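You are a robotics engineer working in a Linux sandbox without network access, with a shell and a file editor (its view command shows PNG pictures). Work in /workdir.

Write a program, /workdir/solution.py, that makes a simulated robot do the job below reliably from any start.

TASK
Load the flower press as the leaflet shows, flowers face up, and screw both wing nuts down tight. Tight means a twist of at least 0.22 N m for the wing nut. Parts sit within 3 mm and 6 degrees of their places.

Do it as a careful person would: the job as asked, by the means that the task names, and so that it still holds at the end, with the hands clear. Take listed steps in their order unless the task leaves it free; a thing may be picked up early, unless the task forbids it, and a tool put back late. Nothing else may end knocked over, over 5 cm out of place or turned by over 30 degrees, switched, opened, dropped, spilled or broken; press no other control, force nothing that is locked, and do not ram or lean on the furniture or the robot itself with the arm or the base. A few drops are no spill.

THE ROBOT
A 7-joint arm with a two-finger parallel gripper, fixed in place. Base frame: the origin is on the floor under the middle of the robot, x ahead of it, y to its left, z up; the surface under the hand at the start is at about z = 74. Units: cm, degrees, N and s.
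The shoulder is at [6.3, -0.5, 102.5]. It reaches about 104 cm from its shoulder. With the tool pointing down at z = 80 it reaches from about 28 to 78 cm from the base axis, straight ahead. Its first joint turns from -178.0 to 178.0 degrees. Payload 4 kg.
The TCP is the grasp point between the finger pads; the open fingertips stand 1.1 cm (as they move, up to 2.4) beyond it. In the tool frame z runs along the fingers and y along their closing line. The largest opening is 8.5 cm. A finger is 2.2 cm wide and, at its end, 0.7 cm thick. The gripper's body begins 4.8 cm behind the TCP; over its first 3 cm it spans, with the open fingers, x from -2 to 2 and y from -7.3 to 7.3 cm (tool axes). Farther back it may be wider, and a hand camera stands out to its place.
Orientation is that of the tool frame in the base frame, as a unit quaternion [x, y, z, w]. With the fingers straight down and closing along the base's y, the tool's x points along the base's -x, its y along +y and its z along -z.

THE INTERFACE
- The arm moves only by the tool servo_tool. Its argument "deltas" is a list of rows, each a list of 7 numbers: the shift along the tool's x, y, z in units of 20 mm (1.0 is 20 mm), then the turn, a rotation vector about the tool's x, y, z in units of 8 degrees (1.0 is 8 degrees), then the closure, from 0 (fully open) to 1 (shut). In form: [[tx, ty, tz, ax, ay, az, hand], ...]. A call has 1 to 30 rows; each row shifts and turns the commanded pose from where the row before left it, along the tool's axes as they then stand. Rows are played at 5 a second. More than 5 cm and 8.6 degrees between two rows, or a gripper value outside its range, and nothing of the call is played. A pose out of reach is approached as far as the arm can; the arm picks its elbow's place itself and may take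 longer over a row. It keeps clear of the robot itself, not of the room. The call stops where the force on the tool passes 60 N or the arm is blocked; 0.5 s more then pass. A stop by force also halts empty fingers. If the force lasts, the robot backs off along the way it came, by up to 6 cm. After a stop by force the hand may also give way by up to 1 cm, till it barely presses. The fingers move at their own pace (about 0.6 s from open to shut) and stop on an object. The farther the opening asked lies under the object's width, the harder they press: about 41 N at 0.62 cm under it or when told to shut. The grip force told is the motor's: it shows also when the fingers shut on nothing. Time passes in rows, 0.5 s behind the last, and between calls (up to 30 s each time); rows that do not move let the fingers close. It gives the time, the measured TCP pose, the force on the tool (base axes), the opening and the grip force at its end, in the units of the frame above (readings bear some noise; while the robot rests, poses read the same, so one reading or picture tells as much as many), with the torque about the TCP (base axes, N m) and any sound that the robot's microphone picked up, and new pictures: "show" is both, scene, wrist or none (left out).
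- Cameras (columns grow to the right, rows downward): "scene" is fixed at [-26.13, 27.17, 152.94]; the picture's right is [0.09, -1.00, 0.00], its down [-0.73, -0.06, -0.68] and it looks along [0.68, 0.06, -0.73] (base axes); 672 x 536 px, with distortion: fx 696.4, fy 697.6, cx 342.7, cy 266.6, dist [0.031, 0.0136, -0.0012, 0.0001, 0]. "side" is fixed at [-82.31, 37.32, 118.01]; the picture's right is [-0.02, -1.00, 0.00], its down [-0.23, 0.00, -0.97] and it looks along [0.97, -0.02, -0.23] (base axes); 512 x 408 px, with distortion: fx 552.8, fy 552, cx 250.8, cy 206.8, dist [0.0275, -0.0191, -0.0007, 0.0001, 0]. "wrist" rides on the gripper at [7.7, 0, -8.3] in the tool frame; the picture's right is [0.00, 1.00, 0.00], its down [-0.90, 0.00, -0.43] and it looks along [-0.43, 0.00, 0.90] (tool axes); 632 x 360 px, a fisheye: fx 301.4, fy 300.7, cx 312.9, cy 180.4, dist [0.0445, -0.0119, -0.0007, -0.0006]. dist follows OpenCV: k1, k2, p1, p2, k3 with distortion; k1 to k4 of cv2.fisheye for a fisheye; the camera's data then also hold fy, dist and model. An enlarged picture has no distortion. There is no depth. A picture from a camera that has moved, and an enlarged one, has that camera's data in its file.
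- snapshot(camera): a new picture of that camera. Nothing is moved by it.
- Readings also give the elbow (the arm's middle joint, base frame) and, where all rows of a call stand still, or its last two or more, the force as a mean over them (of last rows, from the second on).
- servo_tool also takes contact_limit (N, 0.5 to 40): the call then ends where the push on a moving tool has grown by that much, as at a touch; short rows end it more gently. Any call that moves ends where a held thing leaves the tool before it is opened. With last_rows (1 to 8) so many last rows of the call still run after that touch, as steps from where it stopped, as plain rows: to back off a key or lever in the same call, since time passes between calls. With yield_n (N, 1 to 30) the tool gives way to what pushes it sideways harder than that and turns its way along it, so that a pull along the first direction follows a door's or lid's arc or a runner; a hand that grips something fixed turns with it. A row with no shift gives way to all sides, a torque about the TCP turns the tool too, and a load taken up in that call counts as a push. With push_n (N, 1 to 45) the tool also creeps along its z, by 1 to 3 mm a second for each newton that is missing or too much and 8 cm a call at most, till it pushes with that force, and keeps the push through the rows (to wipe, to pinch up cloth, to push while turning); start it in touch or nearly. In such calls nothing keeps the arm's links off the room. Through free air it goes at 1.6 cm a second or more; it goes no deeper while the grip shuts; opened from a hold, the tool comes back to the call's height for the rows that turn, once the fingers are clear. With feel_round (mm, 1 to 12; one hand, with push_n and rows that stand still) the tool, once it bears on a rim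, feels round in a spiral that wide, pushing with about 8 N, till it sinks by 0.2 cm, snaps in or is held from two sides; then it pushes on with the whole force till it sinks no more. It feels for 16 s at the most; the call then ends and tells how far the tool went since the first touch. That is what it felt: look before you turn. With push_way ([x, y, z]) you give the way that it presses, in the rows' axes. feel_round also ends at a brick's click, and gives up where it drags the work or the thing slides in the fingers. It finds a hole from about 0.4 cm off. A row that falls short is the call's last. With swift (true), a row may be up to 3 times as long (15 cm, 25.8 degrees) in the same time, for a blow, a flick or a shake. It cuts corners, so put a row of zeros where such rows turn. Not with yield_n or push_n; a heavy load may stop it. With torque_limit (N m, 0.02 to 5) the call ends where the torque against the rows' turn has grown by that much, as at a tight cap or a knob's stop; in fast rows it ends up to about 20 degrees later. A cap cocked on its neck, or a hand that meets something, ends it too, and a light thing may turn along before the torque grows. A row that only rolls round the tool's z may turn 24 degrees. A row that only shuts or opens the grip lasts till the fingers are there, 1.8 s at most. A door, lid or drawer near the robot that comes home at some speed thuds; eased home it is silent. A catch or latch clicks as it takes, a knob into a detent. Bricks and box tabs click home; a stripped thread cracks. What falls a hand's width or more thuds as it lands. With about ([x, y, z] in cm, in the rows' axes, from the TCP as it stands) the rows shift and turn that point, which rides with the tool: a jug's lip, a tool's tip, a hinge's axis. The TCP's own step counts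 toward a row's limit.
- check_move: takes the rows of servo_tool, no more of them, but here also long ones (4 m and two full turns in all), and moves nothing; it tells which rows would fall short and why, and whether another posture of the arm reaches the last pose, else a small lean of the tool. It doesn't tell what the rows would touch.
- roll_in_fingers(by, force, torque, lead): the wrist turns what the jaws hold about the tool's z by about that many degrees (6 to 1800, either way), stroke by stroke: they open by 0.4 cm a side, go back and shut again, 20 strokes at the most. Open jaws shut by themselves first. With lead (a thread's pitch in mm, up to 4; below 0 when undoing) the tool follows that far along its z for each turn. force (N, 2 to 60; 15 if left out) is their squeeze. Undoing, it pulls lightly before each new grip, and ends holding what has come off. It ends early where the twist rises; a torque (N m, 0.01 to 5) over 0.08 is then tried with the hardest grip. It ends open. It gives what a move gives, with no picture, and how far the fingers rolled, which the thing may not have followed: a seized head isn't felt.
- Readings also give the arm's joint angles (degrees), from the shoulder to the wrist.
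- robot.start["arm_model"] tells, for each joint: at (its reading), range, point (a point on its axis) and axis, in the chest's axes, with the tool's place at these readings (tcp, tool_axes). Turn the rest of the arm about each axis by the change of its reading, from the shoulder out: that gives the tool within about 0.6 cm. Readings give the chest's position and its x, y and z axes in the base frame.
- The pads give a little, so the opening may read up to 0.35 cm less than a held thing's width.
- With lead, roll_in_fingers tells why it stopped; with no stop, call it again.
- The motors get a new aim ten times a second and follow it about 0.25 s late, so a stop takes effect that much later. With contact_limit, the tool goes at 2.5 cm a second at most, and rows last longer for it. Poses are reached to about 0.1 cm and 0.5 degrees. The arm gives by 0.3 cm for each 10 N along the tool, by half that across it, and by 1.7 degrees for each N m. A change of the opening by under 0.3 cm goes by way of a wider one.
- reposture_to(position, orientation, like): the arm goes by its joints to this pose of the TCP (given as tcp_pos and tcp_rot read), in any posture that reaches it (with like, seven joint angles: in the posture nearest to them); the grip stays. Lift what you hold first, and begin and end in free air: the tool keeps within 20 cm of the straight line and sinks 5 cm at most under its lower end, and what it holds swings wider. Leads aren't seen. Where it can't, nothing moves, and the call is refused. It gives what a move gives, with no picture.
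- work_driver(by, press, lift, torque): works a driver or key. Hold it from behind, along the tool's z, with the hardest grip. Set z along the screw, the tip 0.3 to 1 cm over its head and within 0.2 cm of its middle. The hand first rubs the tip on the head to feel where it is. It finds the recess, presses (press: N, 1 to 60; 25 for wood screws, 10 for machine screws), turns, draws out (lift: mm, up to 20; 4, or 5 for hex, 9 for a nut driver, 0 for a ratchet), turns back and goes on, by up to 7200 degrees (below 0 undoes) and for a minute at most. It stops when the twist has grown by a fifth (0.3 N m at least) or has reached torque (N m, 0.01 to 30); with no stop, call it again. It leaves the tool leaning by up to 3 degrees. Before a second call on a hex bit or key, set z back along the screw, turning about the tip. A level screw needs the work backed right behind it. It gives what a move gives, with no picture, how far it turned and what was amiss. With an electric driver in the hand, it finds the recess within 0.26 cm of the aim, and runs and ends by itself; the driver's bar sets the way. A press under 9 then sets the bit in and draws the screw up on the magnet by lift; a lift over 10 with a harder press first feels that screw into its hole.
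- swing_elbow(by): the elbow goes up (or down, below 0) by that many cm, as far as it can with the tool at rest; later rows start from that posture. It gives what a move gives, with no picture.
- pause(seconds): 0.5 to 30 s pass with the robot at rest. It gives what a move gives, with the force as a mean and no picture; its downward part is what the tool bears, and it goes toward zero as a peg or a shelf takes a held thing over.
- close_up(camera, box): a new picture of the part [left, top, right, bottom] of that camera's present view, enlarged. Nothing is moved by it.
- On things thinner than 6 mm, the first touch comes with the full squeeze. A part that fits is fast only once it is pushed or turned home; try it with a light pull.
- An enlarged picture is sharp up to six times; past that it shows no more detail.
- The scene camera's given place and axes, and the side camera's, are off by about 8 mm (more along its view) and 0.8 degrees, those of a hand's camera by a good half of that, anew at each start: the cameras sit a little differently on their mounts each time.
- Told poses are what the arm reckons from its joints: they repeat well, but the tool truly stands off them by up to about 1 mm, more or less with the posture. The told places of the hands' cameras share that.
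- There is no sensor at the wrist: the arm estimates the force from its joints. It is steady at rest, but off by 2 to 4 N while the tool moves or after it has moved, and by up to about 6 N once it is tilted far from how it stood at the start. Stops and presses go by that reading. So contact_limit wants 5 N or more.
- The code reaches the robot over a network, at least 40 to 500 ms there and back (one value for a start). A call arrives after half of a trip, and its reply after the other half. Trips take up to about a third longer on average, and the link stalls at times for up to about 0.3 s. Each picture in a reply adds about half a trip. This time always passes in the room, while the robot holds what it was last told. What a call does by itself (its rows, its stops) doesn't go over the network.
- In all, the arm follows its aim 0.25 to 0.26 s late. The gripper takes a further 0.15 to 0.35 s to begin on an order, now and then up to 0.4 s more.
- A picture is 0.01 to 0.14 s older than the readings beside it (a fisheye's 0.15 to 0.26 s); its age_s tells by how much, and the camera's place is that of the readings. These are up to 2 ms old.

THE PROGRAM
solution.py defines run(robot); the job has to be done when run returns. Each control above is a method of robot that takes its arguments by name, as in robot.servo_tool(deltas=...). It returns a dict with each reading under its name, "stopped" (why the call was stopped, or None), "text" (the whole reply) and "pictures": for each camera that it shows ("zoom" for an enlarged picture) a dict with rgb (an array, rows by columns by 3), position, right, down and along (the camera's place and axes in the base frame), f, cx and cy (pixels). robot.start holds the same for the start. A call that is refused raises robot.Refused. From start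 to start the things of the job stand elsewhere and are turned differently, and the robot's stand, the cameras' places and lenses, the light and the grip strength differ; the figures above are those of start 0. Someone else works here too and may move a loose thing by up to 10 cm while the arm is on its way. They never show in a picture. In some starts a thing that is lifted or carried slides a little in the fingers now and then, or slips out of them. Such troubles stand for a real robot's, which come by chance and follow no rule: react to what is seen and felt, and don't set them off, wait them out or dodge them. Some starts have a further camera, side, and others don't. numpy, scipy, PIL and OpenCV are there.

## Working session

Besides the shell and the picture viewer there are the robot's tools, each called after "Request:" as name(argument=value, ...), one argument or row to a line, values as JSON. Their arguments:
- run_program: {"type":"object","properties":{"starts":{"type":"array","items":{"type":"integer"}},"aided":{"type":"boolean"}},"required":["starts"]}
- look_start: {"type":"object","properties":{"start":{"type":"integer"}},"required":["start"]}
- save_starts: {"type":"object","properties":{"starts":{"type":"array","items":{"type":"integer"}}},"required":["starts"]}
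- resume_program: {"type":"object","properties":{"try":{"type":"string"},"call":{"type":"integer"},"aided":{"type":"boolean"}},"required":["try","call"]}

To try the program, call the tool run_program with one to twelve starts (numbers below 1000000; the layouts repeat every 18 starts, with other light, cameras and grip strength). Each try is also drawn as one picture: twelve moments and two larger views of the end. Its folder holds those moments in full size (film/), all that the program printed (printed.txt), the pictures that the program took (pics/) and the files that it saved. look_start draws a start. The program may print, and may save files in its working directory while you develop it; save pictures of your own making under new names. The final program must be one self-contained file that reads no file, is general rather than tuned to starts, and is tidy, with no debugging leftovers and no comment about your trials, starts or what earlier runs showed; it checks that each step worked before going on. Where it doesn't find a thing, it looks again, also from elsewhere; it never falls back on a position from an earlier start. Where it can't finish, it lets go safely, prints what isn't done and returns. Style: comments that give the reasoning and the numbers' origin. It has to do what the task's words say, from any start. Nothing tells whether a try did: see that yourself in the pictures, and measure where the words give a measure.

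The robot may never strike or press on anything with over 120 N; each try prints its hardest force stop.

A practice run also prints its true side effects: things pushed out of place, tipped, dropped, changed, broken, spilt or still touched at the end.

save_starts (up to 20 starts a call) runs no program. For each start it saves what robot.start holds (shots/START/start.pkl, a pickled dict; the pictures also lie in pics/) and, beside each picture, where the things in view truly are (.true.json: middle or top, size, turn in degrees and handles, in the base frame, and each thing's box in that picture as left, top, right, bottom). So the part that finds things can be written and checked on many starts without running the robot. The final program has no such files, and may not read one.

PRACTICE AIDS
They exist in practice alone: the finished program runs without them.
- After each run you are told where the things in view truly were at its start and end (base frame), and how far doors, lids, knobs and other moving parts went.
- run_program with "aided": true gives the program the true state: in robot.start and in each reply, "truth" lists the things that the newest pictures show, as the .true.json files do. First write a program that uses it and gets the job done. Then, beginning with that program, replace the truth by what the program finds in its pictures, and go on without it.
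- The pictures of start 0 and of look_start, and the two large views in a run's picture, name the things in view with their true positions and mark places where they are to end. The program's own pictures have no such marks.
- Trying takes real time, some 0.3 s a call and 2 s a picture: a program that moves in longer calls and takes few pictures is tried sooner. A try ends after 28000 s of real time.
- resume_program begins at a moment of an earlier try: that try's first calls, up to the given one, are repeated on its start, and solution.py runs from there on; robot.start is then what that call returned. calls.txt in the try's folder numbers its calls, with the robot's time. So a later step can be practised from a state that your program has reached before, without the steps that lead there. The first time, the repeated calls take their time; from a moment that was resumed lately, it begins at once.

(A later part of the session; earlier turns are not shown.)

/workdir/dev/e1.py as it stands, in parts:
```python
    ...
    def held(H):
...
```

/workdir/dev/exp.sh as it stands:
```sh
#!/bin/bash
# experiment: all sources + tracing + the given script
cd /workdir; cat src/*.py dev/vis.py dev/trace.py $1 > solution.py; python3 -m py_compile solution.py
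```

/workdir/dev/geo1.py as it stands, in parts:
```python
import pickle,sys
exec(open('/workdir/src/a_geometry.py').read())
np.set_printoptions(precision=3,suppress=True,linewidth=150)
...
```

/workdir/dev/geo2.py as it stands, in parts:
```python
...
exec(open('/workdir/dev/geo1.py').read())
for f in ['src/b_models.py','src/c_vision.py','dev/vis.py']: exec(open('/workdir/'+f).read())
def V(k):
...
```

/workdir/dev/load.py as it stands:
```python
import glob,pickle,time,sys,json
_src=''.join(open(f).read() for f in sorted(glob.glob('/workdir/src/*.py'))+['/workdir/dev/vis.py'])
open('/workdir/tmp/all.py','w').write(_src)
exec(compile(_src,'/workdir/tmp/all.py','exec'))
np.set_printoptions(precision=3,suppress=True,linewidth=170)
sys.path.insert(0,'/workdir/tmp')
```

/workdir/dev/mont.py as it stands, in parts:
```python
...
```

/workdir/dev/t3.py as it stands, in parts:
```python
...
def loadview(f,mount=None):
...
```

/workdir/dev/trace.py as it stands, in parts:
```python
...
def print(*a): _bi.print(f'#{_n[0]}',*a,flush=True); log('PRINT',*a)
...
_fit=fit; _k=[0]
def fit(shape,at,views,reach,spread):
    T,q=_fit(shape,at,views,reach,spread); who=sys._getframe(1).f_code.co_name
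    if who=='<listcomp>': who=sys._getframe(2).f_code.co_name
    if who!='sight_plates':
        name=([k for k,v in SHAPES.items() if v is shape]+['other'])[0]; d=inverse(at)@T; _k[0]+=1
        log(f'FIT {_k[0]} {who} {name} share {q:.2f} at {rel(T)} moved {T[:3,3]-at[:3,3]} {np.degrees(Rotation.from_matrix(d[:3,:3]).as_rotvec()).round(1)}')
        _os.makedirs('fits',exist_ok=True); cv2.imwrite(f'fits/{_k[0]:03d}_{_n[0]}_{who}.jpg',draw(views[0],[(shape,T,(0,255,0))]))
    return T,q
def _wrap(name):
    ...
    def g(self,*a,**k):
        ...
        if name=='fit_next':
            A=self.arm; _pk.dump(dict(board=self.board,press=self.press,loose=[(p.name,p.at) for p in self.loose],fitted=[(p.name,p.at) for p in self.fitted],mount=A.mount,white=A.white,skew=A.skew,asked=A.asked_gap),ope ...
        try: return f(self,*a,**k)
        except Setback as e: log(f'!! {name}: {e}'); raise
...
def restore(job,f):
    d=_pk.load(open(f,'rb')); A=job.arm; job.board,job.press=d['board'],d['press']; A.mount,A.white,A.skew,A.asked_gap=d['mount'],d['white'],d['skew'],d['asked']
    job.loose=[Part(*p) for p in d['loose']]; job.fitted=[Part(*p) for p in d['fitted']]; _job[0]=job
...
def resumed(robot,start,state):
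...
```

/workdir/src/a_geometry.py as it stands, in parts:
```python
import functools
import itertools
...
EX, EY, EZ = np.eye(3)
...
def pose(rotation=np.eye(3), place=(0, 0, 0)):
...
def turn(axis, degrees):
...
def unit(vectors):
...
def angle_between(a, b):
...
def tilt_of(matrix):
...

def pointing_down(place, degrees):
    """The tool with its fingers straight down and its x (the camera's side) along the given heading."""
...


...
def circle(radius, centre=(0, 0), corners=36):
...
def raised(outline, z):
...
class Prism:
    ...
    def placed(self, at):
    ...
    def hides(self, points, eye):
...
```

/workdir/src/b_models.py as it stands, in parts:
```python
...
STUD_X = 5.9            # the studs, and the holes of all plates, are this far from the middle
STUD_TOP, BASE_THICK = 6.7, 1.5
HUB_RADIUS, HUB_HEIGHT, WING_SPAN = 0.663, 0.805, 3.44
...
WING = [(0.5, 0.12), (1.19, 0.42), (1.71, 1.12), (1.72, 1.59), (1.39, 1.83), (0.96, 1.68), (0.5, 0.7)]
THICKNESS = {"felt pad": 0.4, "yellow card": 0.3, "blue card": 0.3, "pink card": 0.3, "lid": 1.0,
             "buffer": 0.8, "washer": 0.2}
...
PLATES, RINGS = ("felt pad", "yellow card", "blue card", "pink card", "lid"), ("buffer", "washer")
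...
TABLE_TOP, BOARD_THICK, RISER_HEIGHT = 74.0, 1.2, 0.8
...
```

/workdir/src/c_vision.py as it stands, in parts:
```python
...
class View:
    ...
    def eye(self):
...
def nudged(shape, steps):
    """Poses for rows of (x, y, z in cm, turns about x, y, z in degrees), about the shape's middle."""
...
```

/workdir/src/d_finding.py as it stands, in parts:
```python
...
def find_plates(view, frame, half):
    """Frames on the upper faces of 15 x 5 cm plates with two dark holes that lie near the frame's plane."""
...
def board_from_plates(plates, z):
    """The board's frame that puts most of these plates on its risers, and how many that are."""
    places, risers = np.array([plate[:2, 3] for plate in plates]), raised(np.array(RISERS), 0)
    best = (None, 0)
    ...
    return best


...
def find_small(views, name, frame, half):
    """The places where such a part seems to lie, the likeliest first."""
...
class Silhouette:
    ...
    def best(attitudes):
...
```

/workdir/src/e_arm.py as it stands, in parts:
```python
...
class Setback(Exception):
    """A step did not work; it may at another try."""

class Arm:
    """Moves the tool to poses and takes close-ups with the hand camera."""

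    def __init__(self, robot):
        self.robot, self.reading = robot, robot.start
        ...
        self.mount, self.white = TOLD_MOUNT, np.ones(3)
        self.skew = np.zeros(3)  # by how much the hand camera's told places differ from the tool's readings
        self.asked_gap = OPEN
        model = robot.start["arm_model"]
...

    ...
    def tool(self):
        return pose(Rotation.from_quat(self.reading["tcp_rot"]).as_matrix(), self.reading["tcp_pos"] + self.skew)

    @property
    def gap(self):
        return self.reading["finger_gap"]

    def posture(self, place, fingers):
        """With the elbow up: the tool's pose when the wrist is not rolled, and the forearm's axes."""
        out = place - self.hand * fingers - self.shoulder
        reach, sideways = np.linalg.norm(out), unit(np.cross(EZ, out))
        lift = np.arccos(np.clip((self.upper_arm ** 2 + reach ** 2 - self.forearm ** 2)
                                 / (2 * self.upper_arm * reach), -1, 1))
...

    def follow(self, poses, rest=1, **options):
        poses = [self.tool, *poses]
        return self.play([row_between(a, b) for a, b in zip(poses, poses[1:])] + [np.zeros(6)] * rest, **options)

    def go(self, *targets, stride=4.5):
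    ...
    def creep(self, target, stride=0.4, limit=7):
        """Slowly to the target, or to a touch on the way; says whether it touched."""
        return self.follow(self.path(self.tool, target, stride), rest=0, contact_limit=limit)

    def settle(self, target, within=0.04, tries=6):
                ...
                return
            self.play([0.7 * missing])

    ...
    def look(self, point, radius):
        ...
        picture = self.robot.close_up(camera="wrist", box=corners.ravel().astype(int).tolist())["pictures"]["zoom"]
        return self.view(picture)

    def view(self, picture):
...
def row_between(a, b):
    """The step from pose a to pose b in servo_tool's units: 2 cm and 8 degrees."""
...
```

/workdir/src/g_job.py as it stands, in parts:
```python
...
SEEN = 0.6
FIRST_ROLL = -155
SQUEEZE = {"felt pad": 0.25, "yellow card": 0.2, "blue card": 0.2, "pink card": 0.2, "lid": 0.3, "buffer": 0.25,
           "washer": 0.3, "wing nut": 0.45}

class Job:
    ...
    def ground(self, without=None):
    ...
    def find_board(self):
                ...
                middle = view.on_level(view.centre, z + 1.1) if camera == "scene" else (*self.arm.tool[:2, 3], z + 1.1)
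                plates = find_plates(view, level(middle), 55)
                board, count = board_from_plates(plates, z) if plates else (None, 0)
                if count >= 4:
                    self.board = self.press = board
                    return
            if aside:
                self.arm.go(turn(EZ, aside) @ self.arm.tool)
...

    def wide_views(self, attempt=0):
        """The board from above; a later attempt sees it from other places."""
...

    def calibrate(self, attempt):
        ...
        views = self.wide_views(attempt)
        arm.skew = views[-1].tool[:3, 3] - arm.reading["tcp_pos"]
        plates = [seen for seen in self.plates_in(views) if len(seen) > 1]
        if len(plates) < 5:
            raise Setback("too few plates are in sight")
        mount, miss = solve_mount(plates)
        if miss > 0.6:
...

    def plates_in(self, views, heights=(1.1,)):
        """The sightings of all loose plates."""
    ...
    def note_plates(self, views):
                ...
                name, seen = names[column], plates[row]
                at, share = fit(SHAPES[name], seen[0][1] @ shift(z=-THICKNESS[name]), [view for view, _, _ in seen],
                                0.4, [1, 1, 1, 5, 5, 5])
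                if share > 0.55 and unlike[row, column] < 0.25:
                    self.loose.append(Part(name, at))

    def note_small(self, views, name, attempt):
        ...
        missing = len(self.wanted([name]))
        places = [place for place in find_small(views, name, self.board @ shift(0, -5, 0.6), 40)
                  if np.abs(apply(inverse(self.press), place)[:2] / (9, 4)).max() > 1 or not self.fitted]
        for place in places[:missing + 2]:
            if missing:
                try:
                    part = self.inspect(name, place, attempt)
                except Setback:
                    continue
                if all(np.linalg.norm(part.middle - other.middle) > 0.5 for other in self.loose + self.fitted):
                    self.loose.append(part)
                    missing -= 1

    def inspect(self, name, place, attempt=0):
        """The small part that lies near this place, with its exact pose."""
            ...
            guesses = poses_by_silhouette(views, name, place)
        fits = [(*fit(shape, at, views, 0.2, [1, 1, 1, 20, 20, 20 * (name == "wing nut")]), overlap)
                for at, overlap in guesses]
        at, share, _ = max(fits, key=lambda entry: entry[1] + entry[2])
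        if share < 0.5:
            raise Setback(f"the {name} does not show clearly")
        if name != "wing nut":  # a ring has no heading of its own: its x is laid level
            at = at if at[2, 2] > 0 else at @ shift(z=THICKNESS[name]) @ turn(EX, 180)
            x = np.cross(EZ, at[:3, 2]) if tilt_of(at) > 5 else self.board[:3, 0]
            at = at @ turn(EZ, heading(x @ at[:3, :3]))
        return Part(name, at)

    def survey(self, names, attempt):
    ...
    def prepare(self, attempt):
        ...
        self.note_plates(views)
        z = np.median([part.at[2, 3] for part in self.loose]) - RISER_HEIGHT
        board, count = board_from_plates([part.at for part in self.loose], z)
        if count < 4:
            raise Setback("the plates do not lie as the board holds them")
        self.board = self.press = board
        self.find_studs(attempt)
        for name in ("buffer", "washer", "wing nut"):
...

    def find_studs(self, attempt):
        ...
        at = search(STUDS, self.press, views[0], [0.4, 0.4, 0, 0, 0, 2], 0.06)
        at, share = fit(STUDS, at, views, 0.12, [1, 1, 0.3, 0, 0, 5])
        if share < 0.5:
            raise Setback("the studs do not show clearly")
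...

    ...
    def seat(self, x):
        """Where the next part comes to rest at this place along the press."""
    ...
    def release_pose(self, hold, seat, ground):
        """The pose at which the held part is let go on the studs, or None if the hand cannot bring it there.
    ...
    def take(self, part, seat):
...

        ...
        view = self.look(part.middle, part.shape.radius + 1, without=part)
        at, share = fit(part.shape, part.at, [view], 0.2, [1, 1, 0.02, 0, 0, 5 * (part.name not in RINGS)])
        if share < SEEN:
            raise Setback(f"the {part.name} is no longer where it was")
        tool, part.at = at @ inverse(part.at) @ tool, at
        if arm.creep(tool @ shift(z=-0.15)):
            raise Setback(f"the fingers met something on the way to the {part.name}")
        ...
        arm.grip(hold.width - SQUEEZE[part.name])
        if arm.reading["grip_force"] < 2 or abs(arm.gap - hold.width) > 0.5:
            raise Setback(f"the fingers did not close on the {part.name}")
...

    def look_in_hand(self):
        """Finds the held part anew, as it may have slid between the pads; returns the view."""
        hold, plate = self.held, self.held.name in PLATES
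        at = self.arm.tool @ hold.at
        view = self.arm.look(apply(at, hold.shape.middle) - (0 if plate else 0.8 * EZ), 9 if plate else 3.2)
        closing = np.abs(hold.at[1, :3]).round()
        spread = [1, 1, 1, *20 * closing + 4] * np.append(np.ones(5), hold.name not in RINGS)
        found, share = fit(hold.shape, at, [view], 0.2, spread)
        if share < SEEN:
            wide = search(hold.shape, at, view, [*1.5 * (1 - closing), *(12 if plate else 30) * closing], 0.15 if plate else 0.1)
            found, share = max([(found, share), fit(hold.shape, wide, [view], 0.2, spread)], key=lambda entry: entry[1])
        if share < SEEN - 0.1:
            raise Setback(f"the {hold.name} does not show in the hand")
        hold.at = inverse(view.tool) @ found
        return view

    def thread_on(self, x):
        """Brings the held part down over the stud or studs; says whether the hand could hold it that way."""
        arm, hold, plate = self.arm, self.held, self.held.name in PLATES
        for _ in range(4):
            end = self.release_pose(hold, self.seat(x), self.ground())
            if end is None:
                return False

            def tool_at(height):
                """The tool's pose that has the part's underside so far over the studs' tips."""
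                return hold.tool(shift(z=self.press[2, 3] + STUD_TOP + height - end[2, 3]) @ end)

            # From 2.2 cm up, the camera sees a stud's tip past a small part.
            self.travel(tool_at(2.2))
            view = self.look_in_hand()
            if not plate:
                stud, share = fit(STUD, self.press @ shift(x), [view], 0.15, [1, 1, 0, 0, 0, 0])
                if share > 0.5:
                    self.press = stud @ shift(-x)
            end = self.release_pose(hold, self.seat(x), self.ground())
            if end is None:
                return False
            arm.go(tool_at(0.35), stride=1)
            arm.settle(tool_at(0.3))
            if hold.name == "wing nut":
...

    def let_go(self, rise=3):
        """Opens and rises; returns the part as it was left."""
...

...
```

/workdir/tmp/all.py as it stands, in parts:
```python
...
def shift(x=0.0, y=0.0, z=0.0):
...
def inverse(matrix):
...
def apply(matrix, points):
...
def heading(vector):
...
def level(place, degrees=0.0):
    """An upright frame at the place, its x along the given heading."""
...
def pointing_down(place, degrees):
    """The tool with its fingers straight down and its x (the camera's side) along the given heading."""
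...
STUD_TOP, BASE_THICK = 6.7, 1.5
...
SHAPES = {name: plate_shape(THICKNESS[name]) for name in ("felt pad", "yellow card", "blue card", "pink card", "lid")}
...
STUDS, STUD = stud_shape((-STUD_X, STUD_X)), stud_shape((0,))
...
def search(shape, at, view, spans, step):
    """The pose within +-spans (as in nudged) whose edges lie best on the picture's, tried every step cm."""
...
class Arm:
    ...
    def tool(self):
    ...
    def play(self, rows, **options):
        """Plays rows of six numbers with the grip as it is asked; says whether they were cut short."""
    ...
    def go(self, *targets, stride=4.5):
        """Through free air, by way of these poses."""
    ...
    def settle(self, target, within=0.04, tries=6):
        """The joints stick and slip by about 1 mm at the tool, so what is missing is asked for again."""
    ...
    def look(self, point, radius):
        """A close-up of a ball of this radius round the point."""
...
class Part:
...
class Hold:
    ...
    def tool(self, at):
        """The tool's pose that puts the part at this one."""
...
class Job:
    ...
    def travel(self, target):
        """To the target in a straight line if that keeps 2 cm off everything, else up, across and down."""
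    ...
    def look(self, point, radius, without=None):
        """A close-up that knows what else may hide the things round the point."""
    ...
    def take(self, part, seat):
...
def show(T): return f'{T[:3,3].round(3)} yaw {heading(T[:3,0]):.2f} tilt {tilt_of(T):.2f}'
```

Request:
resume_program(
  try="007_start4",
  call=264,
)

```text
start 4: the program ran to its end; ended at 443 s after 35 calls; force stops 0; side effects: none; picture: runs/008_start4/film.png
truly, at the start (base frame, cm): felt pad middle [17.8, 39.0, 76.2], turned -45.0 degrees; yellow flower card middle [55.3, 12.9, 76.1], turned -45.0 degrees; felt pad middle [23.5, 44.7, 76.2], turned -45.0 degrees; blue flower card middle [49.6, 7.2, 76.1], turned -45.0 degrees; felt pad middle [29.1, 50.3, 76.2], turned -45.0 degrees; pink flower card middle [61.0, 18.5, 76.1], turned -45.0 degrees; felt pad middle [34.8, 56.0, 76.2], turned -45.0 degrees; press lid middle [66.6, 24.2, 76.5], turned -45.0 degrees; rubber buffer middle [57.4, 36.6, 75.6], turned -126.0 degrees; washer middle [37.6, 31.0, 76.2], turned 135.0 degrees; rubber buffer middle [52.5, 37.5, 75.6], turned 160.0 degrees; washer middle [41.6, 27.0, 76.2], turned 135.0 degrees; wing nut middle [34.9, 40.6, 76.1], turned -51.0 degrees; wing nut middle [25.6, 27.2, 76.1], turned 89.0 degrees
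truly, at the end (base frame, cm): felt pad middle [46.4, 35.7, 78.8], turned -45.0 degrees; yellow flower card middle [46.4, 35.7, 77.1], turned -45.0 degrees; felt pad middle [46.4, 35.7, 78.1], turned -45.0 degrees; blue flower card middle [46.4, 35.7, 77.8], turned -45.0 degrees; felt pad middle [46.4, 35.7, 76.8], turned -45.0 degrees; pink flower card middle [46.4, 35.6, 78.5], turned -45.0 degrees; felt pad middle [46.4, 35.7, 77.5], turned -45.0 degrees; press lid middle [46.4, 35.7, 79.5], turned -45.0 degrees; rubber buffer middle [57.4, 36.6, 75.6], turned -125.0 degrees; washer middle [37.6, 31.0, 76.2], turned 135.0 degrees; rubber buffer middle [42.2, 39.9, 80.4], turned 158.0 degrees; washer middle [41.6, 27.0, 76.2], turned 135.0 degrees; wing nut middle [34.9, 40.6, 76.1], turned -51.0 degrees; wing nut middle [25.6, 27.2, 76.1], turned 89.0 degrees; press base middle [46.4, 35.7, 78.5], turned -45.0 degrees; press board middle [49.9, 39.2, 75.1], turned -45.0 degrees
#3 first stud [ 5.872 -0.043] 0.82 lid [ 5.925 -0.093  3.699] 0.77 tool [ 5.937  0.119 11.387] [ 0.058  0.007 -0.03 ] 0.234
#4 again stud [ 5.907 -0.056] 0.84 lid [ 5.964 -0.087  3.727] 0.74 tool [ 5.926  0.119 11.387] [ 0.051  0.014 -0.03 ] 0.248
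#7 (2, 0, 0) stud [ 5.89  -0.072] 0.83 lid [ 5.945 -0.076  3.768] 0.77 tool [ 5.888  0.116 11.467] [ 0.062  0.009 -0.03 ] 0.234
#10 (-2, 0, 0) stud [ 5.921 -0.097] 0.84 lid [ 5.978 -0.116  3.74 ] 0.79 tool [ 5.976 -0.049 11.339] [ 0.017 -0.02  -0.039] 0.243
#13 (0, 2, 0) stud [ 5.89  -0.098] 0.83 lid [ 5.945 -0.123  3.736] 0.79 tool [ 5.909 -0.008 11.374] [-0.001  0.016 -0.033] 0.219
#16 (0, -2, 0) stud [ 5.915 -0.074] 0.83 lid [ 5.969 -0.092  3.739] 0.81 tool [ 5.928 -0.013 11.315] [ 0.039  0.008 -0.022] 0.228
#19 (0, 0, 3) stud [ 5.912 -0.08 ] 0.83 lid [ 5.965 -0.115  3.722] 0.76 tool [ 5.899  0.    11.402] [ 0.048 -0.012 -0.015] 0.247
#22 (0, 0, -2) stud [ 5.911 -0.1  ] 0.81 lid [ 5.966 -0.136  3.719] 0.76 tool [ 5.923 -0.009 11.385] [ 0.009 -0.015 -0.032] 0.223
#24 down1 stud [ 5.904 -0.063] 0.82 lid [ 5.959 -0.114  3.705] 0.78 tool [ 5.973  0.035 10.312] [ 0.045 -0.008 -0.035] 0.229
#26 down1.9 stud [ 5.903 -0.155] 0.84 lid [ 5.964 -0.109  3.839] 0.76 tool [5.907 0.011 9.53 ] [0.031 0.    0.033] 0.224
#27 settled stud [ 5.905 -0.095] 0.83 lid [ 5.953 -0.021  3.868] 0.75 tool [5.901 0.018 9.54 ] [0.032 0.01  0.042] 0.248
#29 roll 40 stud [ 5.91  -0.077] 0.82 lid [ 5.902 -0.081  3.728] 0.68 tool [ 5.889  0.032 11.435] [ 0.043  0.008 -0.033] 0.248
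#31 roll 80 stud [ 5.889 -0.118] 0.80 lid [ 5.896 -0.07   3.81 ] 0.82 tool [ 5.91   0.057 11.405] [ 0.046  0.011 -0.012] 0.223
#33 roll -40 stud [ 5.859 -0.079] 0.84 lid [ 5.944 -0.084  3.749] 0.70 tool [ 5.879  0.058 11.394] [ 0.035 -0.016 -0.024] 0.231
#35 roll -80 stud [ 5.852 -0.056] 0.83 lid [ 5.93  -0.013  3.794] 0.85 tool [ 5.993  0.045 11.345] [ 0.066 -0.016 -0.042] 0.241
#35 end cpu 1
```

```bash
cd /workdir && cat > dev/e3.py <<'E'
def _run(robot):
    job=resumed(robot,4,'007_start4/state_264'); arm=job.arm
    base=pointing_down(apply(job.press,(5.9,0,STUD_TOP+4.7)),heading(job.press[:3,0])+90)
    def watch(tag,T,n=4):
        out=[(arm.tool[:3,3]-T[:3,3])]
        for _ in range(n):
            arm.reading=robot.pause(seconds=.5); out.append(arm.tool[:3,3]-T[:3,3])
        print(tag,*[(o*100).round().astype(int) for o in out])
    def meas(tag):
        v=arm.look(apply(job.press,(5.9,0,STUD_TOP-.5)),3.2)
        at=search(STUD,job.press@shift(5.9),v,[.2,.2,0,0,0,0],.04)
        at,q=_fit(STUD,at,[v],.08,[1,1,0,0,0,0])
        print('   ',tag,'stud',(inverse(job.press)@at)[:2,3],f'{q:.2f}',v.tool[:3,3]-arm.tool[:3,3],np.degrees(Rotation.from_matrix((inverse(v.tool)@arm.tool)[:3,:3]).as_rotvec()))
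    job.travel(base); watch('first',base); meas('first')
    for d in [(2,0,0),(0,2,0),(0,-2,0),(0,0,3)]:
        arm.go(shift(*d)@base); arm.go(base); watch(d,base); meas(d)
        T=shift(z=-1.9)@base
        arm.go(T,stride=1); watch('  down',T); arm.settle(T); watch('  settled',T); meas('settled')
        for k in range(1,5):
            arm.play([[0,0,.1,0,0,0]]); watch('      step',shift(z=-.2*k)@T,1)
E
dev/exp.sh dev/e3.py
```

```text
(no output)
```

Request:
resume_program(
  try="007_start4",
  call=264,
)

```text
start 4: the program ran to its end; ended at 532 s after 124 calls; force stops 0; side effects: none; picture: runs/009_start4/film.png
truly, at the start (base frame, cm): felt pad middle [17.8, 39.0, 76.2], turned -45.0 degrees; yellow flower card middle [55.3, 12.9, 76.1], turned -45.0 degrees; felt pad middle [23.5, 44.7, 76.2], turned -45.0 degrees; blue flower card middle [49.6, 7.2, 76.1], turned -45.0 degrees; felt pad middle [29.1, 50.3, 76.2], turned -45.0 degrees; pink flower card middle [61.0, 18.5, 76.1], turned -45.0 degrees; felt pad middle [34.8, 56.0, 76.2], turned -45.0 degrees; press lid middle [66.6, 24.2, 76.5], turned -45.0 degrees; rubber buffer middle [57.4, 36.6, 75.6], turned -126.0 degrees; washer middle [37.6, 31.0, 76.2], turned 135.0 degrees; rubber buffer middle [52.5, 37.5, 75.6], turned 160.0 degrees; washer middle [41.6, 27.0, 76.2], turned 135.0 degrees; wing nut middle [34.9, 40.6, 76.1], turned -51.0 degrees; wing nut middle [25.6, 27.2, 76.1], turned 89.0 degrees
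truly, at the end (base frame, cm): felt pad middle [46.4, 35.7, 78.8], turned -45.0 degrees; yellow flower card middle [46.4, 35.7, 77.1], turned -45.0 degrees; felt pad middle [46.4, 35.7, 78.1], turned -45.0 degrees; blue flower card middle [46.4, 35.7, 77.8], turned -45.0 degrees; felt pad middle [46.4, 35.7, 76.8], turned -45.0 degrees; pink flower card middle [46.4, 35.6, 78.5], turned -45.0 degrees; felt pad middle [46.4, 35.7, 77.5], turned -45.0 degrees; press lid middle [46.4, 35.7, 79.5], turned -45.0 degrees; rubber buffer middle [57.4, 36.6, 75.6], turned -125.0 degrees; washer middle [37.6, 31.0, 76.2], turned 135.0 degrees; rubber buffer middle [42.2, 39.9, 80.4], turned 158.0 degrees; washer middle [41.6, 27.0, 76.2], turned 135.0 degrees; wing nut middle [34.9, 40.6, 76.1], turned -51.0 degrees; wing nut middle [25.6, 27.2, 76.1], turned 89.0 degrees; press base middle [46.4, 35.7, 78.5], turned -45.0 degrees; press board middle [49.9, 39.2, 75.1], turned -45.0 degrees
#6 first [ 5 10  6] [6 9 4] [6 9 4] [6 9 4] [6 9 4]
#7     first stud [ 5.9   -0.069] 0.83 [ 0.015 -0.006 -0.023] [-0.043  0.019  0.112]
#13 (2, 0, 0) [-2  7  3] [0 5 0] [0 5 1] [0 5 1] [0 5 1]
#14     (2, 0, 0) stud [ 5.901 -0.073] 0.84 [ 0.055 -0.008 -0.019] [-0.07   0.081  0.052]
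#19   down [ 1 -6  1] [ 1 -5  6] [ 1 -5  5] [ 1 -5  5] [ 1 -5  5]
#29   settled [-3 -1 -3] [-1  1  4] [-2  1  3] [-2  1  3] [-1  1  3]
#30     settled stud [ 5.905 -0.062] 0.80 [ 0.028 -0.009 -0.033] [-0.081 -0.003  0.024]
#32       step [-2 -2  0] [-1 -1  3]
#34       step [-3  0 -1] [-2  1  2]
#36       step [-3 -2  1] [-2 -1  3]
#38       step [-4  2  4] [-3  2  4]
#44 (0, 2, 0) [-7  8 -3] [-4 -4  0] [-4 -4 -1] [-4 -4 -1] [-4 -4 -1]
#45     (0, 2, 0) stud [ 5.911 -0.083] 0.82 [ 0.028 -0.007  0.005] [-0.107  0.052  0.016]
#50   down [-3  1  4] [-3  1  4] [-3  1  4] [-3  1  4] [-3  1  4]
#54   settled [-3  1  4] [-3  1  4] [-3  1  4] [-3  1  4] [-3  1  4]
#55     settled stud [ 5.882 -0.063] 0.81 [ 0.034  0.011 -0.034] [-0.02   0.067  0.051]
#57       step [-3  0  1] [-2  1  4]
#59       step [3 4 9] [4 4 9]
#61       step [7 5 6] [7 5 8]
#63       step [5 3 6] [6 3 9]
#69 (0, -2, 0) [-4 -6 -4] [-3 -7 -1] [-3 -8 -2] [-3 -7 -2] [-3 -7 -2]
#70     (0, -2, 0) stud [ 5.896 -0.08 ] 0.86 [ 0.011  0.01  -0.018] [-0.018  0.039  0.003]
#75   down [ 0  5 -6] [ 0  6 -2] [ 0  6 -3] [ 1  6 -3] [ 0  6 -3]
#84   settled [-1 -1 -1] [-1 -1  1] [-1 -1  1] [-1 -1  1] [-1 -1  1]
#85     settled stud [ 5.905 -0.061] 0.81 [ 0.056 -0.001 -0.037] [-0.045  0.076  0.049]
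#87       step [ 0  0 -3] [ 0  0 -3]
#89       step [-1  1 -3] [0 1 0]
#91       step [ 0  1 -3] [ 1  1 -1]
#93       step [ 1 -1 -2] [2 0 0]
#99 (0, 0, 3) [6 3 1] [5 5 4] [5 5 3] [5 5 4] [4 5 4]
#100     (0, 0, 3) stud [ 5.895 -0.08 ] 0.83 [ 0.025 -0.017 -0.039] [-0.039  0.062  0.036]
#105   down [-9 -5 -5] [-8 -4 -1] [-9 -4 -2] [-8 -4 -2] [-8 -4 -2]
#115   settled [ 1 -4  5] [ 1 -4  5] [ 1 -4  5] [ 1 -4  5] [ 1 -4  5]
#116     settled stud [ 5.899 -0.089] 0.82 [ 0.03  -0.009 -0.021] [-0.006  0.046  0.016]
#118       step [ 1 -7  3] [ 1 -5  6]
#120       step [ 4 -4  0] [ 4 -3 -1]
#122       step [ 3 -5 -1] [ 4 -4  1]
#124       step [ 3 -6  0] [ 4 -5  3]
#124 end cpu 1
```

```bash
cd /workdir
cat > dev/t6.py <<'E'
exec(open('/workdir/dev/t3.py').read().split("if __name__")[0])
R='/workdir/runs/007_start4/'
S=pickle.load(open(R+'state_46.pkl','rb')); B=S['board']
import re
for f in sorted(glob.glob(R+'fits/*take.jpg'))[:8]:
    n=int(f.split('_')[-2]); v=loadview(R+f'views/{n:04d}.pkl')
    name,at=min(S['loose'],key=lambda p:np.linalg.norm(p[1][:3,3]-v.point))
    T=B@level(((inverse(B)@at)[:3,3]*[1,1,0]+[0,0,.8]))
    for _ in range(2): T,q=fit(SHAPES[name],T,[v],.2,[1,1,1,5,5,5])
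    print(n,name,f'{q:.2f}',show(inverse(B)@T),'| was',show(inverse(B)@at))
for f in sorted(glob.glob(R+'fits/*seated.jpg'))[:16:2]:
    n=int(f.split('_')[-2]); v=loadview(R+f'views/{n:04d}.pkl')
    T,q=fit(STUDS,S['press'],[v],.2,[1,1,1,0,0,5]); print(n,q,show(inverse(B)@T))
E
python3 dev/t6.py; python3 dev/mont.py tmp/m.png 4 480 $(ls runs/007_start4/fits/*take.jpg | head -2) $(ls runs/007_start4/fits/*in_hand.jpg | head -4) $(ls runs/007_start4/fits/*seated.jpg | sed -n '4p;16p')
```

```text
49 felt pad 0.96 [-22.616  -1.896   0.839] yaw 0.12 tilt 0.24 | was [-22.585  -1.85    0.85 ] yaw 0.06 tilt 0.22
73 yellow card 0.95 [22.415 -9.773  0.819] yaw 0.05 tilt 0.14 | was [22.429 -9.818  0.812] yaw 0.00 tilt 1.26
98 felt pad 0.97 [-22.589   6.09    0.825] yaw 0.04 tilt 0.20 | was [-22.598   6.176   0.788] yaw 0.08 tilt 0.88
119 blue card 0.98 [ 22.472 -17.829   0.823] yaw 0.06 tilt 0.06 | was [ 22.449 -17.836   0.786] yaw 0.10 tilt 0.18
144 felt pad 0.96 [-22.6    -9.902   0.786] yaw 0.05 tilt 0.22 | was [-22.584  -9.838   0.84 ] yaw 0.08 tilt 0.55
166 pink card 0.96 [22.393 -1.743  0.871] yaw 0.07 tilt 0.07 | was [22.414 -1.815  0.837] yaw 0.03 tilt 0.15
187 felt pad 0.99 [-22.585 -17.866   0.847] yaw 0.04 tilt 0.31 | was [-22.589 -17.848   0.781] yaw 0.02 tilt 0.19
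210 lid 0.48 [23.117  6.144  0.779] yaw 0.04 tilt 0.75 | was [23.064  6.429  0.429] yaw -0.16 tilt 11.19Traceback (most recent call last):
  File "/workdir/dev/t6.py", line 12, in <module>
    n=int(f.split('_')[-2]); v=loadview(R+f'views/{n:04d}.pkl')
ValueError: invalid literal for int() with base 10: 'check'
```

View /workdir/tmp/m.png

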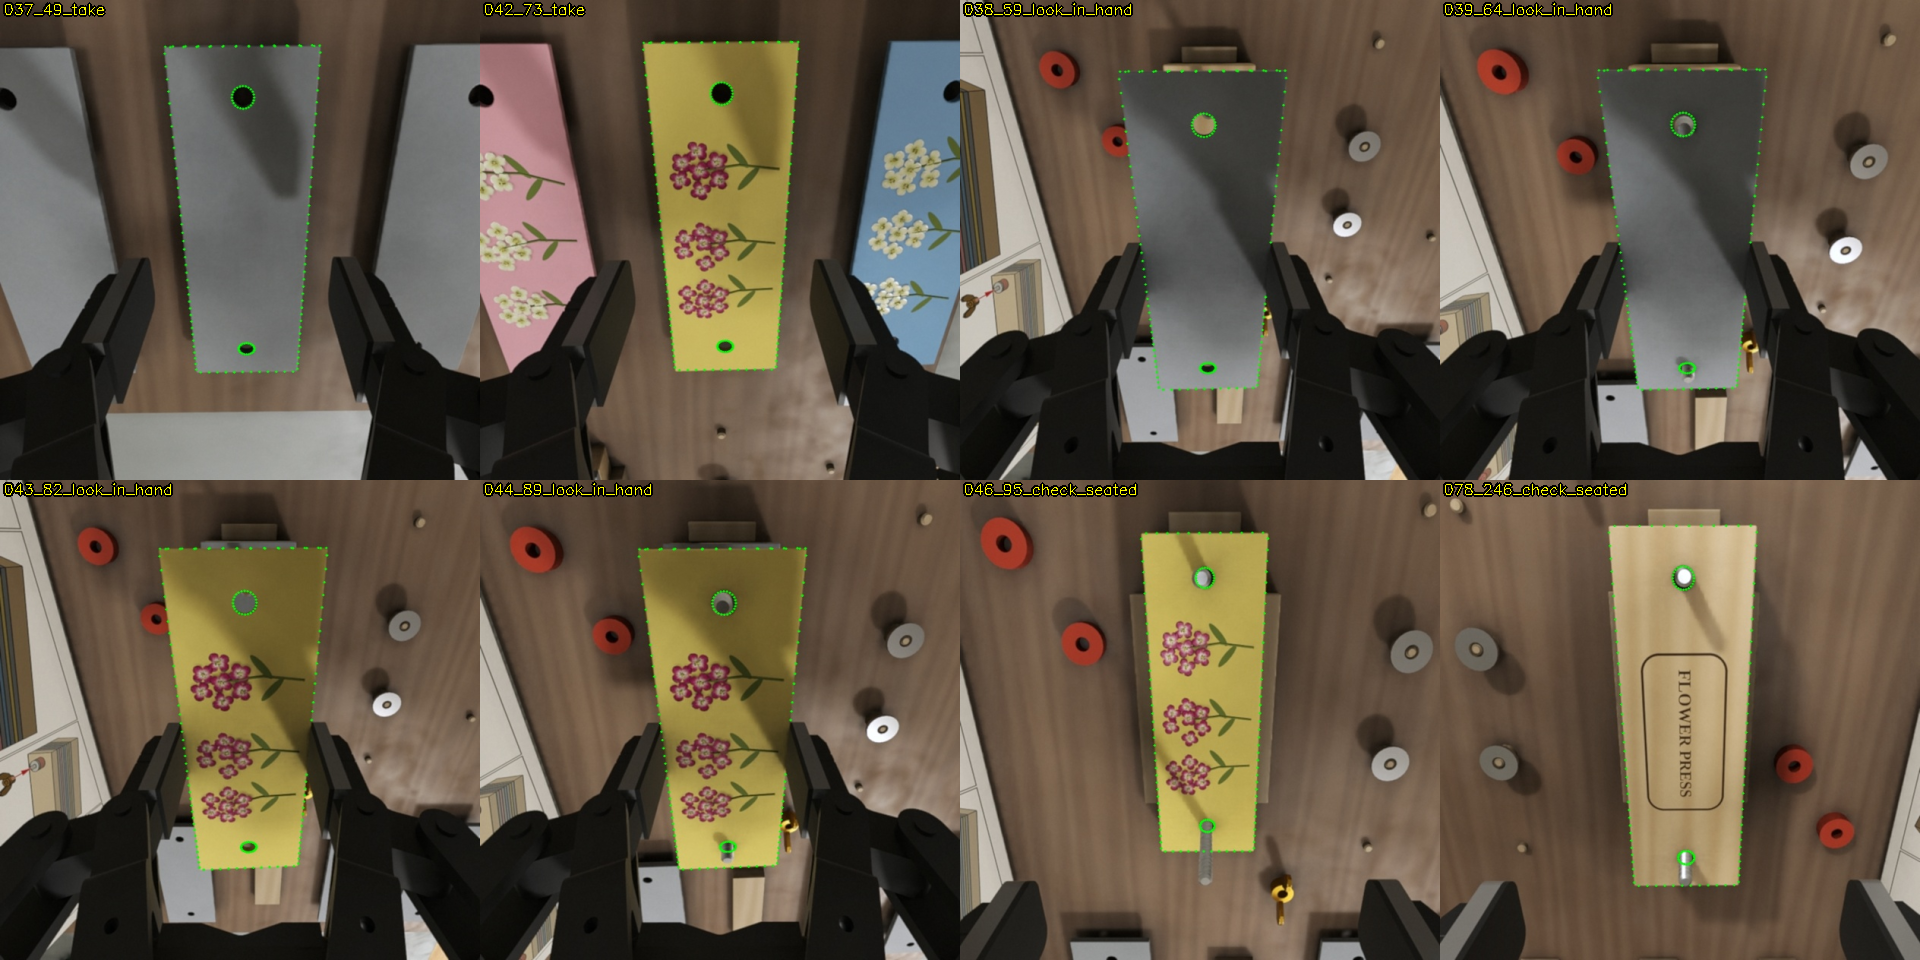

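```bash
cd /workdir && cat > dev/t6.py <<'E'
exec(open('/workdir/dev/t3.py').read().split("if __name__")[0])
R='/workdir/runs/007_start4/'
S=pickle.load(open(R+'state_46.pkl','rb')); B=S['board']
for n in [20,22]+sorted({int(f.split('/')[-1].split('_')[1]) for f in glob.glob(R+'fits/*seated.jpg')})[:8]:
    v=loadview(R+f'views/{n:04d}.pkl'); T=S['press']
    for _ in range(2): T,q=fit(STUDS,T,[v],.15,[1,1,1,0,0,5])
    print(n,round(q,2),show(inverse(B)@T),show(inverse(B)@v.tool))
E
python3 dev/t6.py
```

```text
20 0.75 [-0.062 -0.001 -0.001] yaw 0.15 tilt 0.00 [-3.487 -3.494 18.188] yaw 90.05 tilt 179.80
22 0.78 [-0.079  0.     0.02 ] yaw -0.01 tilt 0.00 [ 3.527 -3.454 18.195] yaw 90.01 tilt 179.86
70 0.92 [-0.109 -0.033  0.022] yaw 0.16 tilt 0.00 [-2.032 -0.043 13.767] yaw 0.31 tilt 179.87
95 0.93 [-0.063 -0.055 -0.054] yaw 0.18 tilt 0.00 [-2.107 -0.081 13.657] yaw 0.33 tilt 179.63
116 0.76 [-0.092  0.001 -0.09 ] yaw 0.48 tilt 0.00 [-1.978 -0.03  13.75 ] yaw -0.08 tilt 179.68
141 0.93 [-0.029 -0.013 -0.07 ] yaw -0.06 tilt 0.00 [-1.956  0.031 13.738] yaw -0.40 tilt 179.92
163 0.93 [-0.005 -0.039 -0.004] yaw 0.07 tilt 0.00 [-2.041  0.008 13.715] yaw 0.37 tilt 179.81
184 0.86 [-0.013 -0.03  -0.015] yaw -0.05 tilt 0.00 [-2.005  0.042 13.67 ] yaw 0.04 tilt 179.67
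207 0.9 [-0.012 -0.025 -0.011] yaw -0.02 tilt 0.00 [-2.032 -0.005 13.726] yaw -0.03 tilt 179.83
246 0.7 [-0.074  0.028  0.136] yaw 0.28 tilt 0.00 [ 2.058  0.012 13.779] yaw -179.52 tilt 179.79
```

```bash
cd /workdir && python3 - <<'E'
import re
def sub(f,a,b,n=1):
    s=open(f).read(); assert s.count(a)>=1,(f,a); open(f,'w').write(s.replace(a,b) if n==0 else s.replace(a,b,n))
f='src/a_geometry.py'
sub(f,'''def pointing_down(''','''def levelled(at):
    """A fitted pose, set level if it is so within the fit's noise."""
    return at if tilt_of(at) > 2 else level(at[:3, 3], heading(at[:3, 0]))


def pointing_down(''')
f='src/b_models.py'
sub(f,'STUD_TOP, BASE_THICK = 6.7, 1.5','STUD_TOP, BASE_THICK = 6.7, 1.4')
sub(f,'"yellow card": 0.3, "blue card": 0.3, "pink card": 0.3,','"yellow card": 0.27, "blue card": 0.27, "pink card": 0.27,')
f='src/e_arm.py'
sub(f,'''class Arm:
    """Moves the tool to poses and takes close-ups with the hand camera."""
''','''class Arm:
    """Moves the tool to poses and takes close-ups with the hand camera."""
    STILL = [np.zeros(6)] * 3  # the arm creeps on for half a second, and a picture is 0.25 s older than its pose
''')
sub(f,'''        self.skew = np.zeros(3)  # by how much the hand camera's told places differ from the tool's readings
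''','''        self.skews = []  # by how much the tool's places by the pictures' data differ from its readings
''')
sub(f,'''        return pose(Rotation.from_quat(self.reading["tcp_rot"]).as_matrix(), self.reading["tcp_pos"] + self.skew)
''','''        skew = np.median(self.skews or [np.zeros(3)], axis=0)
        return pose(Rotation.from_quat(self.reading["tcp_rot"]).as_matrix(), self.reading["tcp_pos"] + skew)
''')
sub(f,'''        return self.reading["finger_gap"]
''','''        return self.reading["finger_gap"]

    @property
    def gripping(self):
        """Empty fingers that are not told to shut read under 0.7 N."""
        return self.reading["grip_force"] > 1
''')
sub(f,'''    def follow(self, poses, rest=1, **options):
        poses = [self.tool, *poses]
        return self.play([row_between(a, b) for a, b in zip(poses, poses[1:])] + [np.zeros(6)] * rest, **options)
''','''    def follow(self, poses, **options):
        poses = [self.tool, *poses]
        return self.play([row_between(a, b) for a, b in zip(poses, poses[1:])] + self.STILL, **options)
''')
sub(f,'stride), rest=0, contact_limit=limit)','stride), contact_limit=limit)')
sub(f,'self.play([0.7 * missing])','self.play([0.7 * missing] + self.STILL[1:])')
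sub(f,'''        return self.view(picture)
''','''        view = self.view(picture)
        self.skews.append(view.tool[:3, 3] - self.reading["tcp_pos"])
        return view
''')
f='src/g_job.py'
sub(f,'"lid": 0.3, "buffer": 0.25,\n           "washer": 0.3,','"lid": 0.35, "buffer": 0.6,\n           "washer": 0.45,')
sub(f,'''        arm.skew = views[-1].tool[:3, 3] - arm.reading["tcp_pos"]
        plates = [seen for seen in self.plates_in(views) if len(seen) > 1]
        if len(plates) < 5:
            raise Setback("too few plates are in sight")
''','''        plates = [seen for seen in self.plates_in(views) if len(seen) > 1]
        self.place_board([seen[0][1] for seen in plates], self.board[2, 3])
''')
sub(f,'''    def wide_views(self''','''    def place_board(self, plates, z):
        board, count = board_from_plates(plates, z)
        if count < 4:
            raise Setback("too few plates lie as the board holds them")
        self.board = self.press = board

    def wide_views(self''')
sub(f,'''                plates = find_plates(view, level(middle), 55)
                board, count = board_from_plates(plates, z) if plates else (None, 0)
                if count >= 4:
                    self.board = self.press = board
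                    return
''','''                with contextlib.suppress(Setback):
                    return self.place_board(find_plates(view, level(middle), 55), z)
''')
sub('src/a_geometry.py','import functools','import contextlib\nimport functools')
sub(f,'''        z = np.median([part.at[2, 3] for part in self.loose]) - RISER_HEIGHT
        board, count = board_from_plates([part.at for part in self.loose], z)
        if count < 4:
            raise Setback("the plates do not lie as the board holds them")
        self.board = self.press = board
''','''        if self.loose:
            self.place_board([part.at for part in self.loose], np.median([part.at[2, 3] for part in self.loose]) - RISER_HEIGHT)
''')
sub(f,'''                at, share = fit(SHAPES[name], seen[0][1] @ shift(z=-THICKNESS[name]), [view for view, _, _ in seen],
                                0.4, [1, 1, 1, 5, 5, 5])
                if share > 0.55 and unlike[row, column] < 0.25:
                    self.loose.append(Part(name, at))
''','''                at, share = best_of(fit(SHAPES[name], face @ shift(z=-THICKNESS[name]), [view for view, _, _ in seen],
                                        0.4, [1, 1, 1, 5, 5, 5]) for _, face, _ in seen)
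                if share > 0.55 and unlike[row, column] < 0.25:
                    self.loose.append(Part(name, levelled(at)))
''')
sub(f,'''        places = [place for place in find_small(views, name, self.board @ shift(0, -5, 0.6), 40)
                  if np.abs(apply(inverse(self.press), place)[:2] / (9, 4)).max() > 1 or not self.fitted]
        for place in places[:missing + 2]:
            if missing:
                try:
                    part = self.inspect(name, place, attempt)
                except Setback:
                    continue
                if all(np.linalg.norm(part.middle - other.middle) > 0.5 for other in self.loose + self.fitted):
                    self.loose.append(part)
                    missing -= 1
''','''
        def on_press(place):
            return np.abs(apply(inverse(self.press), place)[:2] / (8, 3)).max() < 1

        # A part that has slipped from the fingers may lie on the stack as well as on the board.
        low = [place for place in find_small(views, name, self.board @ shift(0, -5, 0.6), 40) if not on_press(place)]
        high = [place for place in find_small(views, name, self.seat(0) @ shift(z=0.6), 10) if on_press(place)
                and all(np.linalg.norm(place - part.middle) > 1.2 for part in self.fitted if part.name == name)]
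        for place in low[:missing] + high[:1] + low[missing:missing + 2]:
            if missing:
                with contextlib.suppress(Setback):
                    part = self.inspect(name, place, attempt)
                    if all(np.linalg.norm(part.middle - other.middle) > 0.4 for other in self.loose + self.fitted):
                        self.loose.append(part)
                        missing -= 1
''')
sub(f,'''        fits = [(*fit(shape, at, views, 0.2, [1, 1, 1, 20, 20, 20 * (name == "wing nut")]), overlap)
                for at, overlap in guesses]
        at, share, _ = max(fits, key=lambda entry: entry[1] + entry[2])
        if share < 0.5:
            raise Setback(f"the {name} does not show clearly")
''','''        spread = [1, 1, 1, 20, 20, 20 * (name == "wing nut")]
        fits = [(*fit(shape, at, views, 0.2, spread), overlap) for at, overlap in guesses]
        at = max(fits, key=lambda entry: entry[1] + entry[2])[0]
        # Two views tell which way up it lies. But the arm's error of up to 1 mm differs between them, so its
        # size in a single view gives the better height.
        at, share = best_of(fit(shape, at, [view], 0.2, spread) for view in views)
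        if share < SEEN:
            raise Setback(f"the {name} does not show clearly")
''')
sub(f,'''            at = at @ turn(EZ, heading(x @ at[:3, :3]))
        return Part(name, at)
''','''            at = at @ turn(EZ, heading(x @ at[:3, :3]))
        return Part(name, levelled(at))
''')
sub(f,'[1, 1, 0.3, 0, 0, 5])\n        if share < 0.5:','[1, 1, 0.02, 0, 0, 5])\n        if share < 0.5:')
sub(f,'''        at, share = fit(part.shape, part.at, [view], 0.2, [1, 1, 0.02, 0, 0, 5 * (part.name not in RINGS)])
        if share < SEEN:
            raise Setback(f"the {part.name} is no longer where it was")
        tool, part.at = at @ inverse(part.at) @ tool, at
''','''        at, share = fit(part.shape, part.at, [view], 0.25, [1, 1, 1, 5, 5, 5 * (part.name not in RINGS)])
        if share < SEEN:
            raise Setback(f"the {part.name} is no longer where it was")
        tool, part.at = levelled(at) @ inverse(part.at) @ tool, levelled(at)
''')
sub(f,'''        if arm.reading["grip_force"] < 2 or abs(arm.gap - hold.width) > 0.5:''','''        if not arm.gripping or abs(arm.gap - hold.width) > 0.5:''')
s=open(f).read()
a=s.index('    def look_in_hand(self)'); b=s.index('    def let_go(self')
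s=s[:a]+'''    def look_in_hand(self):
        """Finds the held part anew, as it may have slid or swung between the pads; returns the view."""
        arm, hold = self.arm, self.held
        if not arm.gripping:
            raise Setback(f"the {hold.name} has slipped from the fingers")
        plate, at = hold.name in PLATES, arm.tool @ hold.at
        if hold.name in RINGS:  # like the other parts, it then has its y along the closing line
            at = at @ turn(EZ, heading(hold.at[1, :3]) - 90)
        view = arm.look(apply(at, hold.shape.middle) - (0 if plate else 0.8 * EZ), 9 if plate else 3.4)
        closing = np.eye(3)[np.abs(arm.tool[:3, 1] @ at[:3, :3]).argmax()]
        spread = [1, 1, 1, *20 * closing + 4] * np.append(np.ones(5), hold.name not in RINGS)
        fits = [fit(hold.shape, at, [view], 0.2, spread)]
        if fits[0][1] < 0.8:
            for swing in sorted(np.arange(-6, 7) * (4 if plate else 12), key=abs):
                near = search(hold.shape, at @ nudged(hold.shape, [0, 0, 0, *swing * closing])[0], view,
                              [*1.5 * (1 - closing), 0, 0, 0], 0.1)
                near, share = fit(hold.shape, near, [view], 0.2, spread)
                fits.append((near, share - 0.001 * abs(swing)))
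        found, share = best_of(fits)
        if share < SEEN - 0.1:
            raise Setback(f"the {hold.name} does not show in the hand")
        hold.at = inverse(view.tool) @ found
        return view

    def sight_stud(self, tool, x):
        """From this pose, drawn back till the camera sees past the held part, finds both that and the stud anew."""
        arm, hold = self.arm, self.held
        tip = apply(self.press, raised(circle(0.6, (x, 0), 8), STUD_TOP))
        for _ in range(10):
            if not any(solid.placed(tool @ hold.at).hides(tip, (tool @ arm.mount)[:3, 3]).any() for solid in hold.shape.solids):
                break
            tool = shift(*-0.3 * unit(tool[:3, 0] * (1, 1, 0))) @ tool
        self.travel(tool)
        view = self.look_in_hand()
        view.screens += [solid.placed(view.tool @ hold.at) for solid in hold.shape.solids]
        stud = search(STUD, self.press @ shift(x), view, [0.2, 0.2, 0, 0, 0, 0], 0.03)
        stud, share = fit(STUD, stud, [view], 0.06, [1, 1, 0, 0, 0, 0])
        if share > 0.5:
            self.press = stud @ shift(-x)

    def thread_on(self, x):
        """Brings the held part down over the stud or studs; says whether the hand could hold it that way."""
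        arm, hold, plate = self.arm, self.held, self.held.name in PLATES
        for _ in range(4):
            end = self.release_pose(hold, self.seat(x), self.ground())
            if end is None:
                return False

            def tool_at(height):
                """The tool's pose that has the part's underside so far over the studs' tips."""
                return hold.tool(shift(z=self.press[2, 3] + STUD_TOP + height - end[2, 3]) @ end)

            planned = hold.at
            if plate:
                self.travel(tool_at(2))
                self.look_in_hand()
            else:
                self.sight_stud(tool_at(2), x)
            if angle_between(hold.at[:3, 2], planned[:3, 2]) > 5:  # it has swung, so the hand leans and looks again
                continue
            end = self.release_pose(hold, self.seat(x), self.ground())
            if end is None:
                return False
            arm.go(tool_at(0.3), stride=1)
            arm.settle(tool_at(0.25))
            if hold.name == "wing nut":
                return True
            # A part that misses a stud is stopped by it, or gives way in the fingers.
            before, depth = hold.at, max(-1.0, end[2, 3] - self.press[2, 3] - STUD_TOP)
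            if not arm.creep(tool_at(depth), stride=0.2, limit=6):
                self.look_in_hand()
                if np.abs(apply(hold.at, hold.shape.corners)[:, 2].min() - apply(before, hold.shape.corners)[:, 2].min()) < 0.25 \\
                        and np.linalg.norm(apply(hold.at, hold.shape.middle) - apply(before, hold.shape.middle)) < 0.3:
                    hold.at = before
                    if depth == -1.0:
                        arm.creep(hold.tool(end))
                    return True
            arm.go(shift(z=2.5) @ arm.tool, stride=1)
        raise Setback(f"the {hold.name} does not go onto the studs")

'''+s[b:]
open(f,'w').write(s)
sub('src/c_vision.py','''def fit(shape''','''def best_of(fits):
    """Of several (pose, share), the one that fits best."""
    return max(fits, key=lambda entry: entry[1])


def fit(shape''')
sub('src/d_finding.py','''    places, risers = np.array([plate[:2, 3] for plate in plates]), raised''','''    places, risers = np.array([plate[:2, 3] for plate in plates]), raised''')
f='dev/trace.py'
sub(f,'skew=A.skew','skew=np.median(A.skews,axis=0)')
sub(f,"A.mount,A.white,A.skew,A.asked_gap=d['mount'],d['white'],d['skew'],d['asked']","A.mount,A.white,A.skews,A.asked_gap=d['mount'],d['white'],[d['skew']],d['asked']")
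sub(f,"if who=='<listcomp>'","if who=='best_of': who=sys._getframe(2).f_code.co_name\n    if who in('<listcomp>','<genexpr>')")
E
grep -n "who" dev/trace.py; grep -n 'grip n=1' runs/007_start4/trace.txt | sed -n '5,30p' | sed 's/.*gap/gap/' | cut -c1-14 | tr '\n' '|'
```

```text
34:    T,q=_fit(shape,at,views,reach,spread); who=sys._getframe(1).f_code.co_name
35:    if who=='best_of': who=sys._getframe(2).f_code.co_name
36:    if who in('<listcomp>','<genexpr>'): who=sys._getframe(2).f_code.co_name
37:    if who!='sight_plates':
39:        log(f'FIT {_k[0]} {who} {name} share {q:.2f} at {rel(T)} moved {T[:3,3]-at[:3,3]} {np.degrees(Rotation.from_matrix(d[:3,:3]).as_rotvec()).round(1)}')
40:        _os.makedirs('fits',exist_ok=True); cv2.imwrite(f'fits/{_k[0]:03d}_{_n[0]}_{who}.jpg',draw(views[0],[(shape,T,(0,255,0))]))
gap 5.02 5.4 j|gap 6.16 0.0 j|gap 8.51 0.1 j|gap 6.12 0.1 j|gap 5.02 2.6 j|gap 6.16 0.1 j|gap 8.51 0.0 j|gap 6.12 0.1 j|gap 5.02 4.2 j|gap 6.16 0.1 j|gap 8.51 0.0 j|gap 6.12 0.1 j|gap 5.02 2.7 j|gap 6.16 0.1 j|gap 8.51 0.1 j|gap 6.12 0.1 j|gap 5.02 4.5 j|gap 6.16 0.2 j|gap 8.51 0.2 j|gap 6.12 0.2 j|gap 5.02 3.0 j|gap 6.16 0.1 j|gap 8.51 0.0 j|gap 6.12 0.0 j|gap 5.02 5.2 j|gap 6.16 0.1 j|
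```

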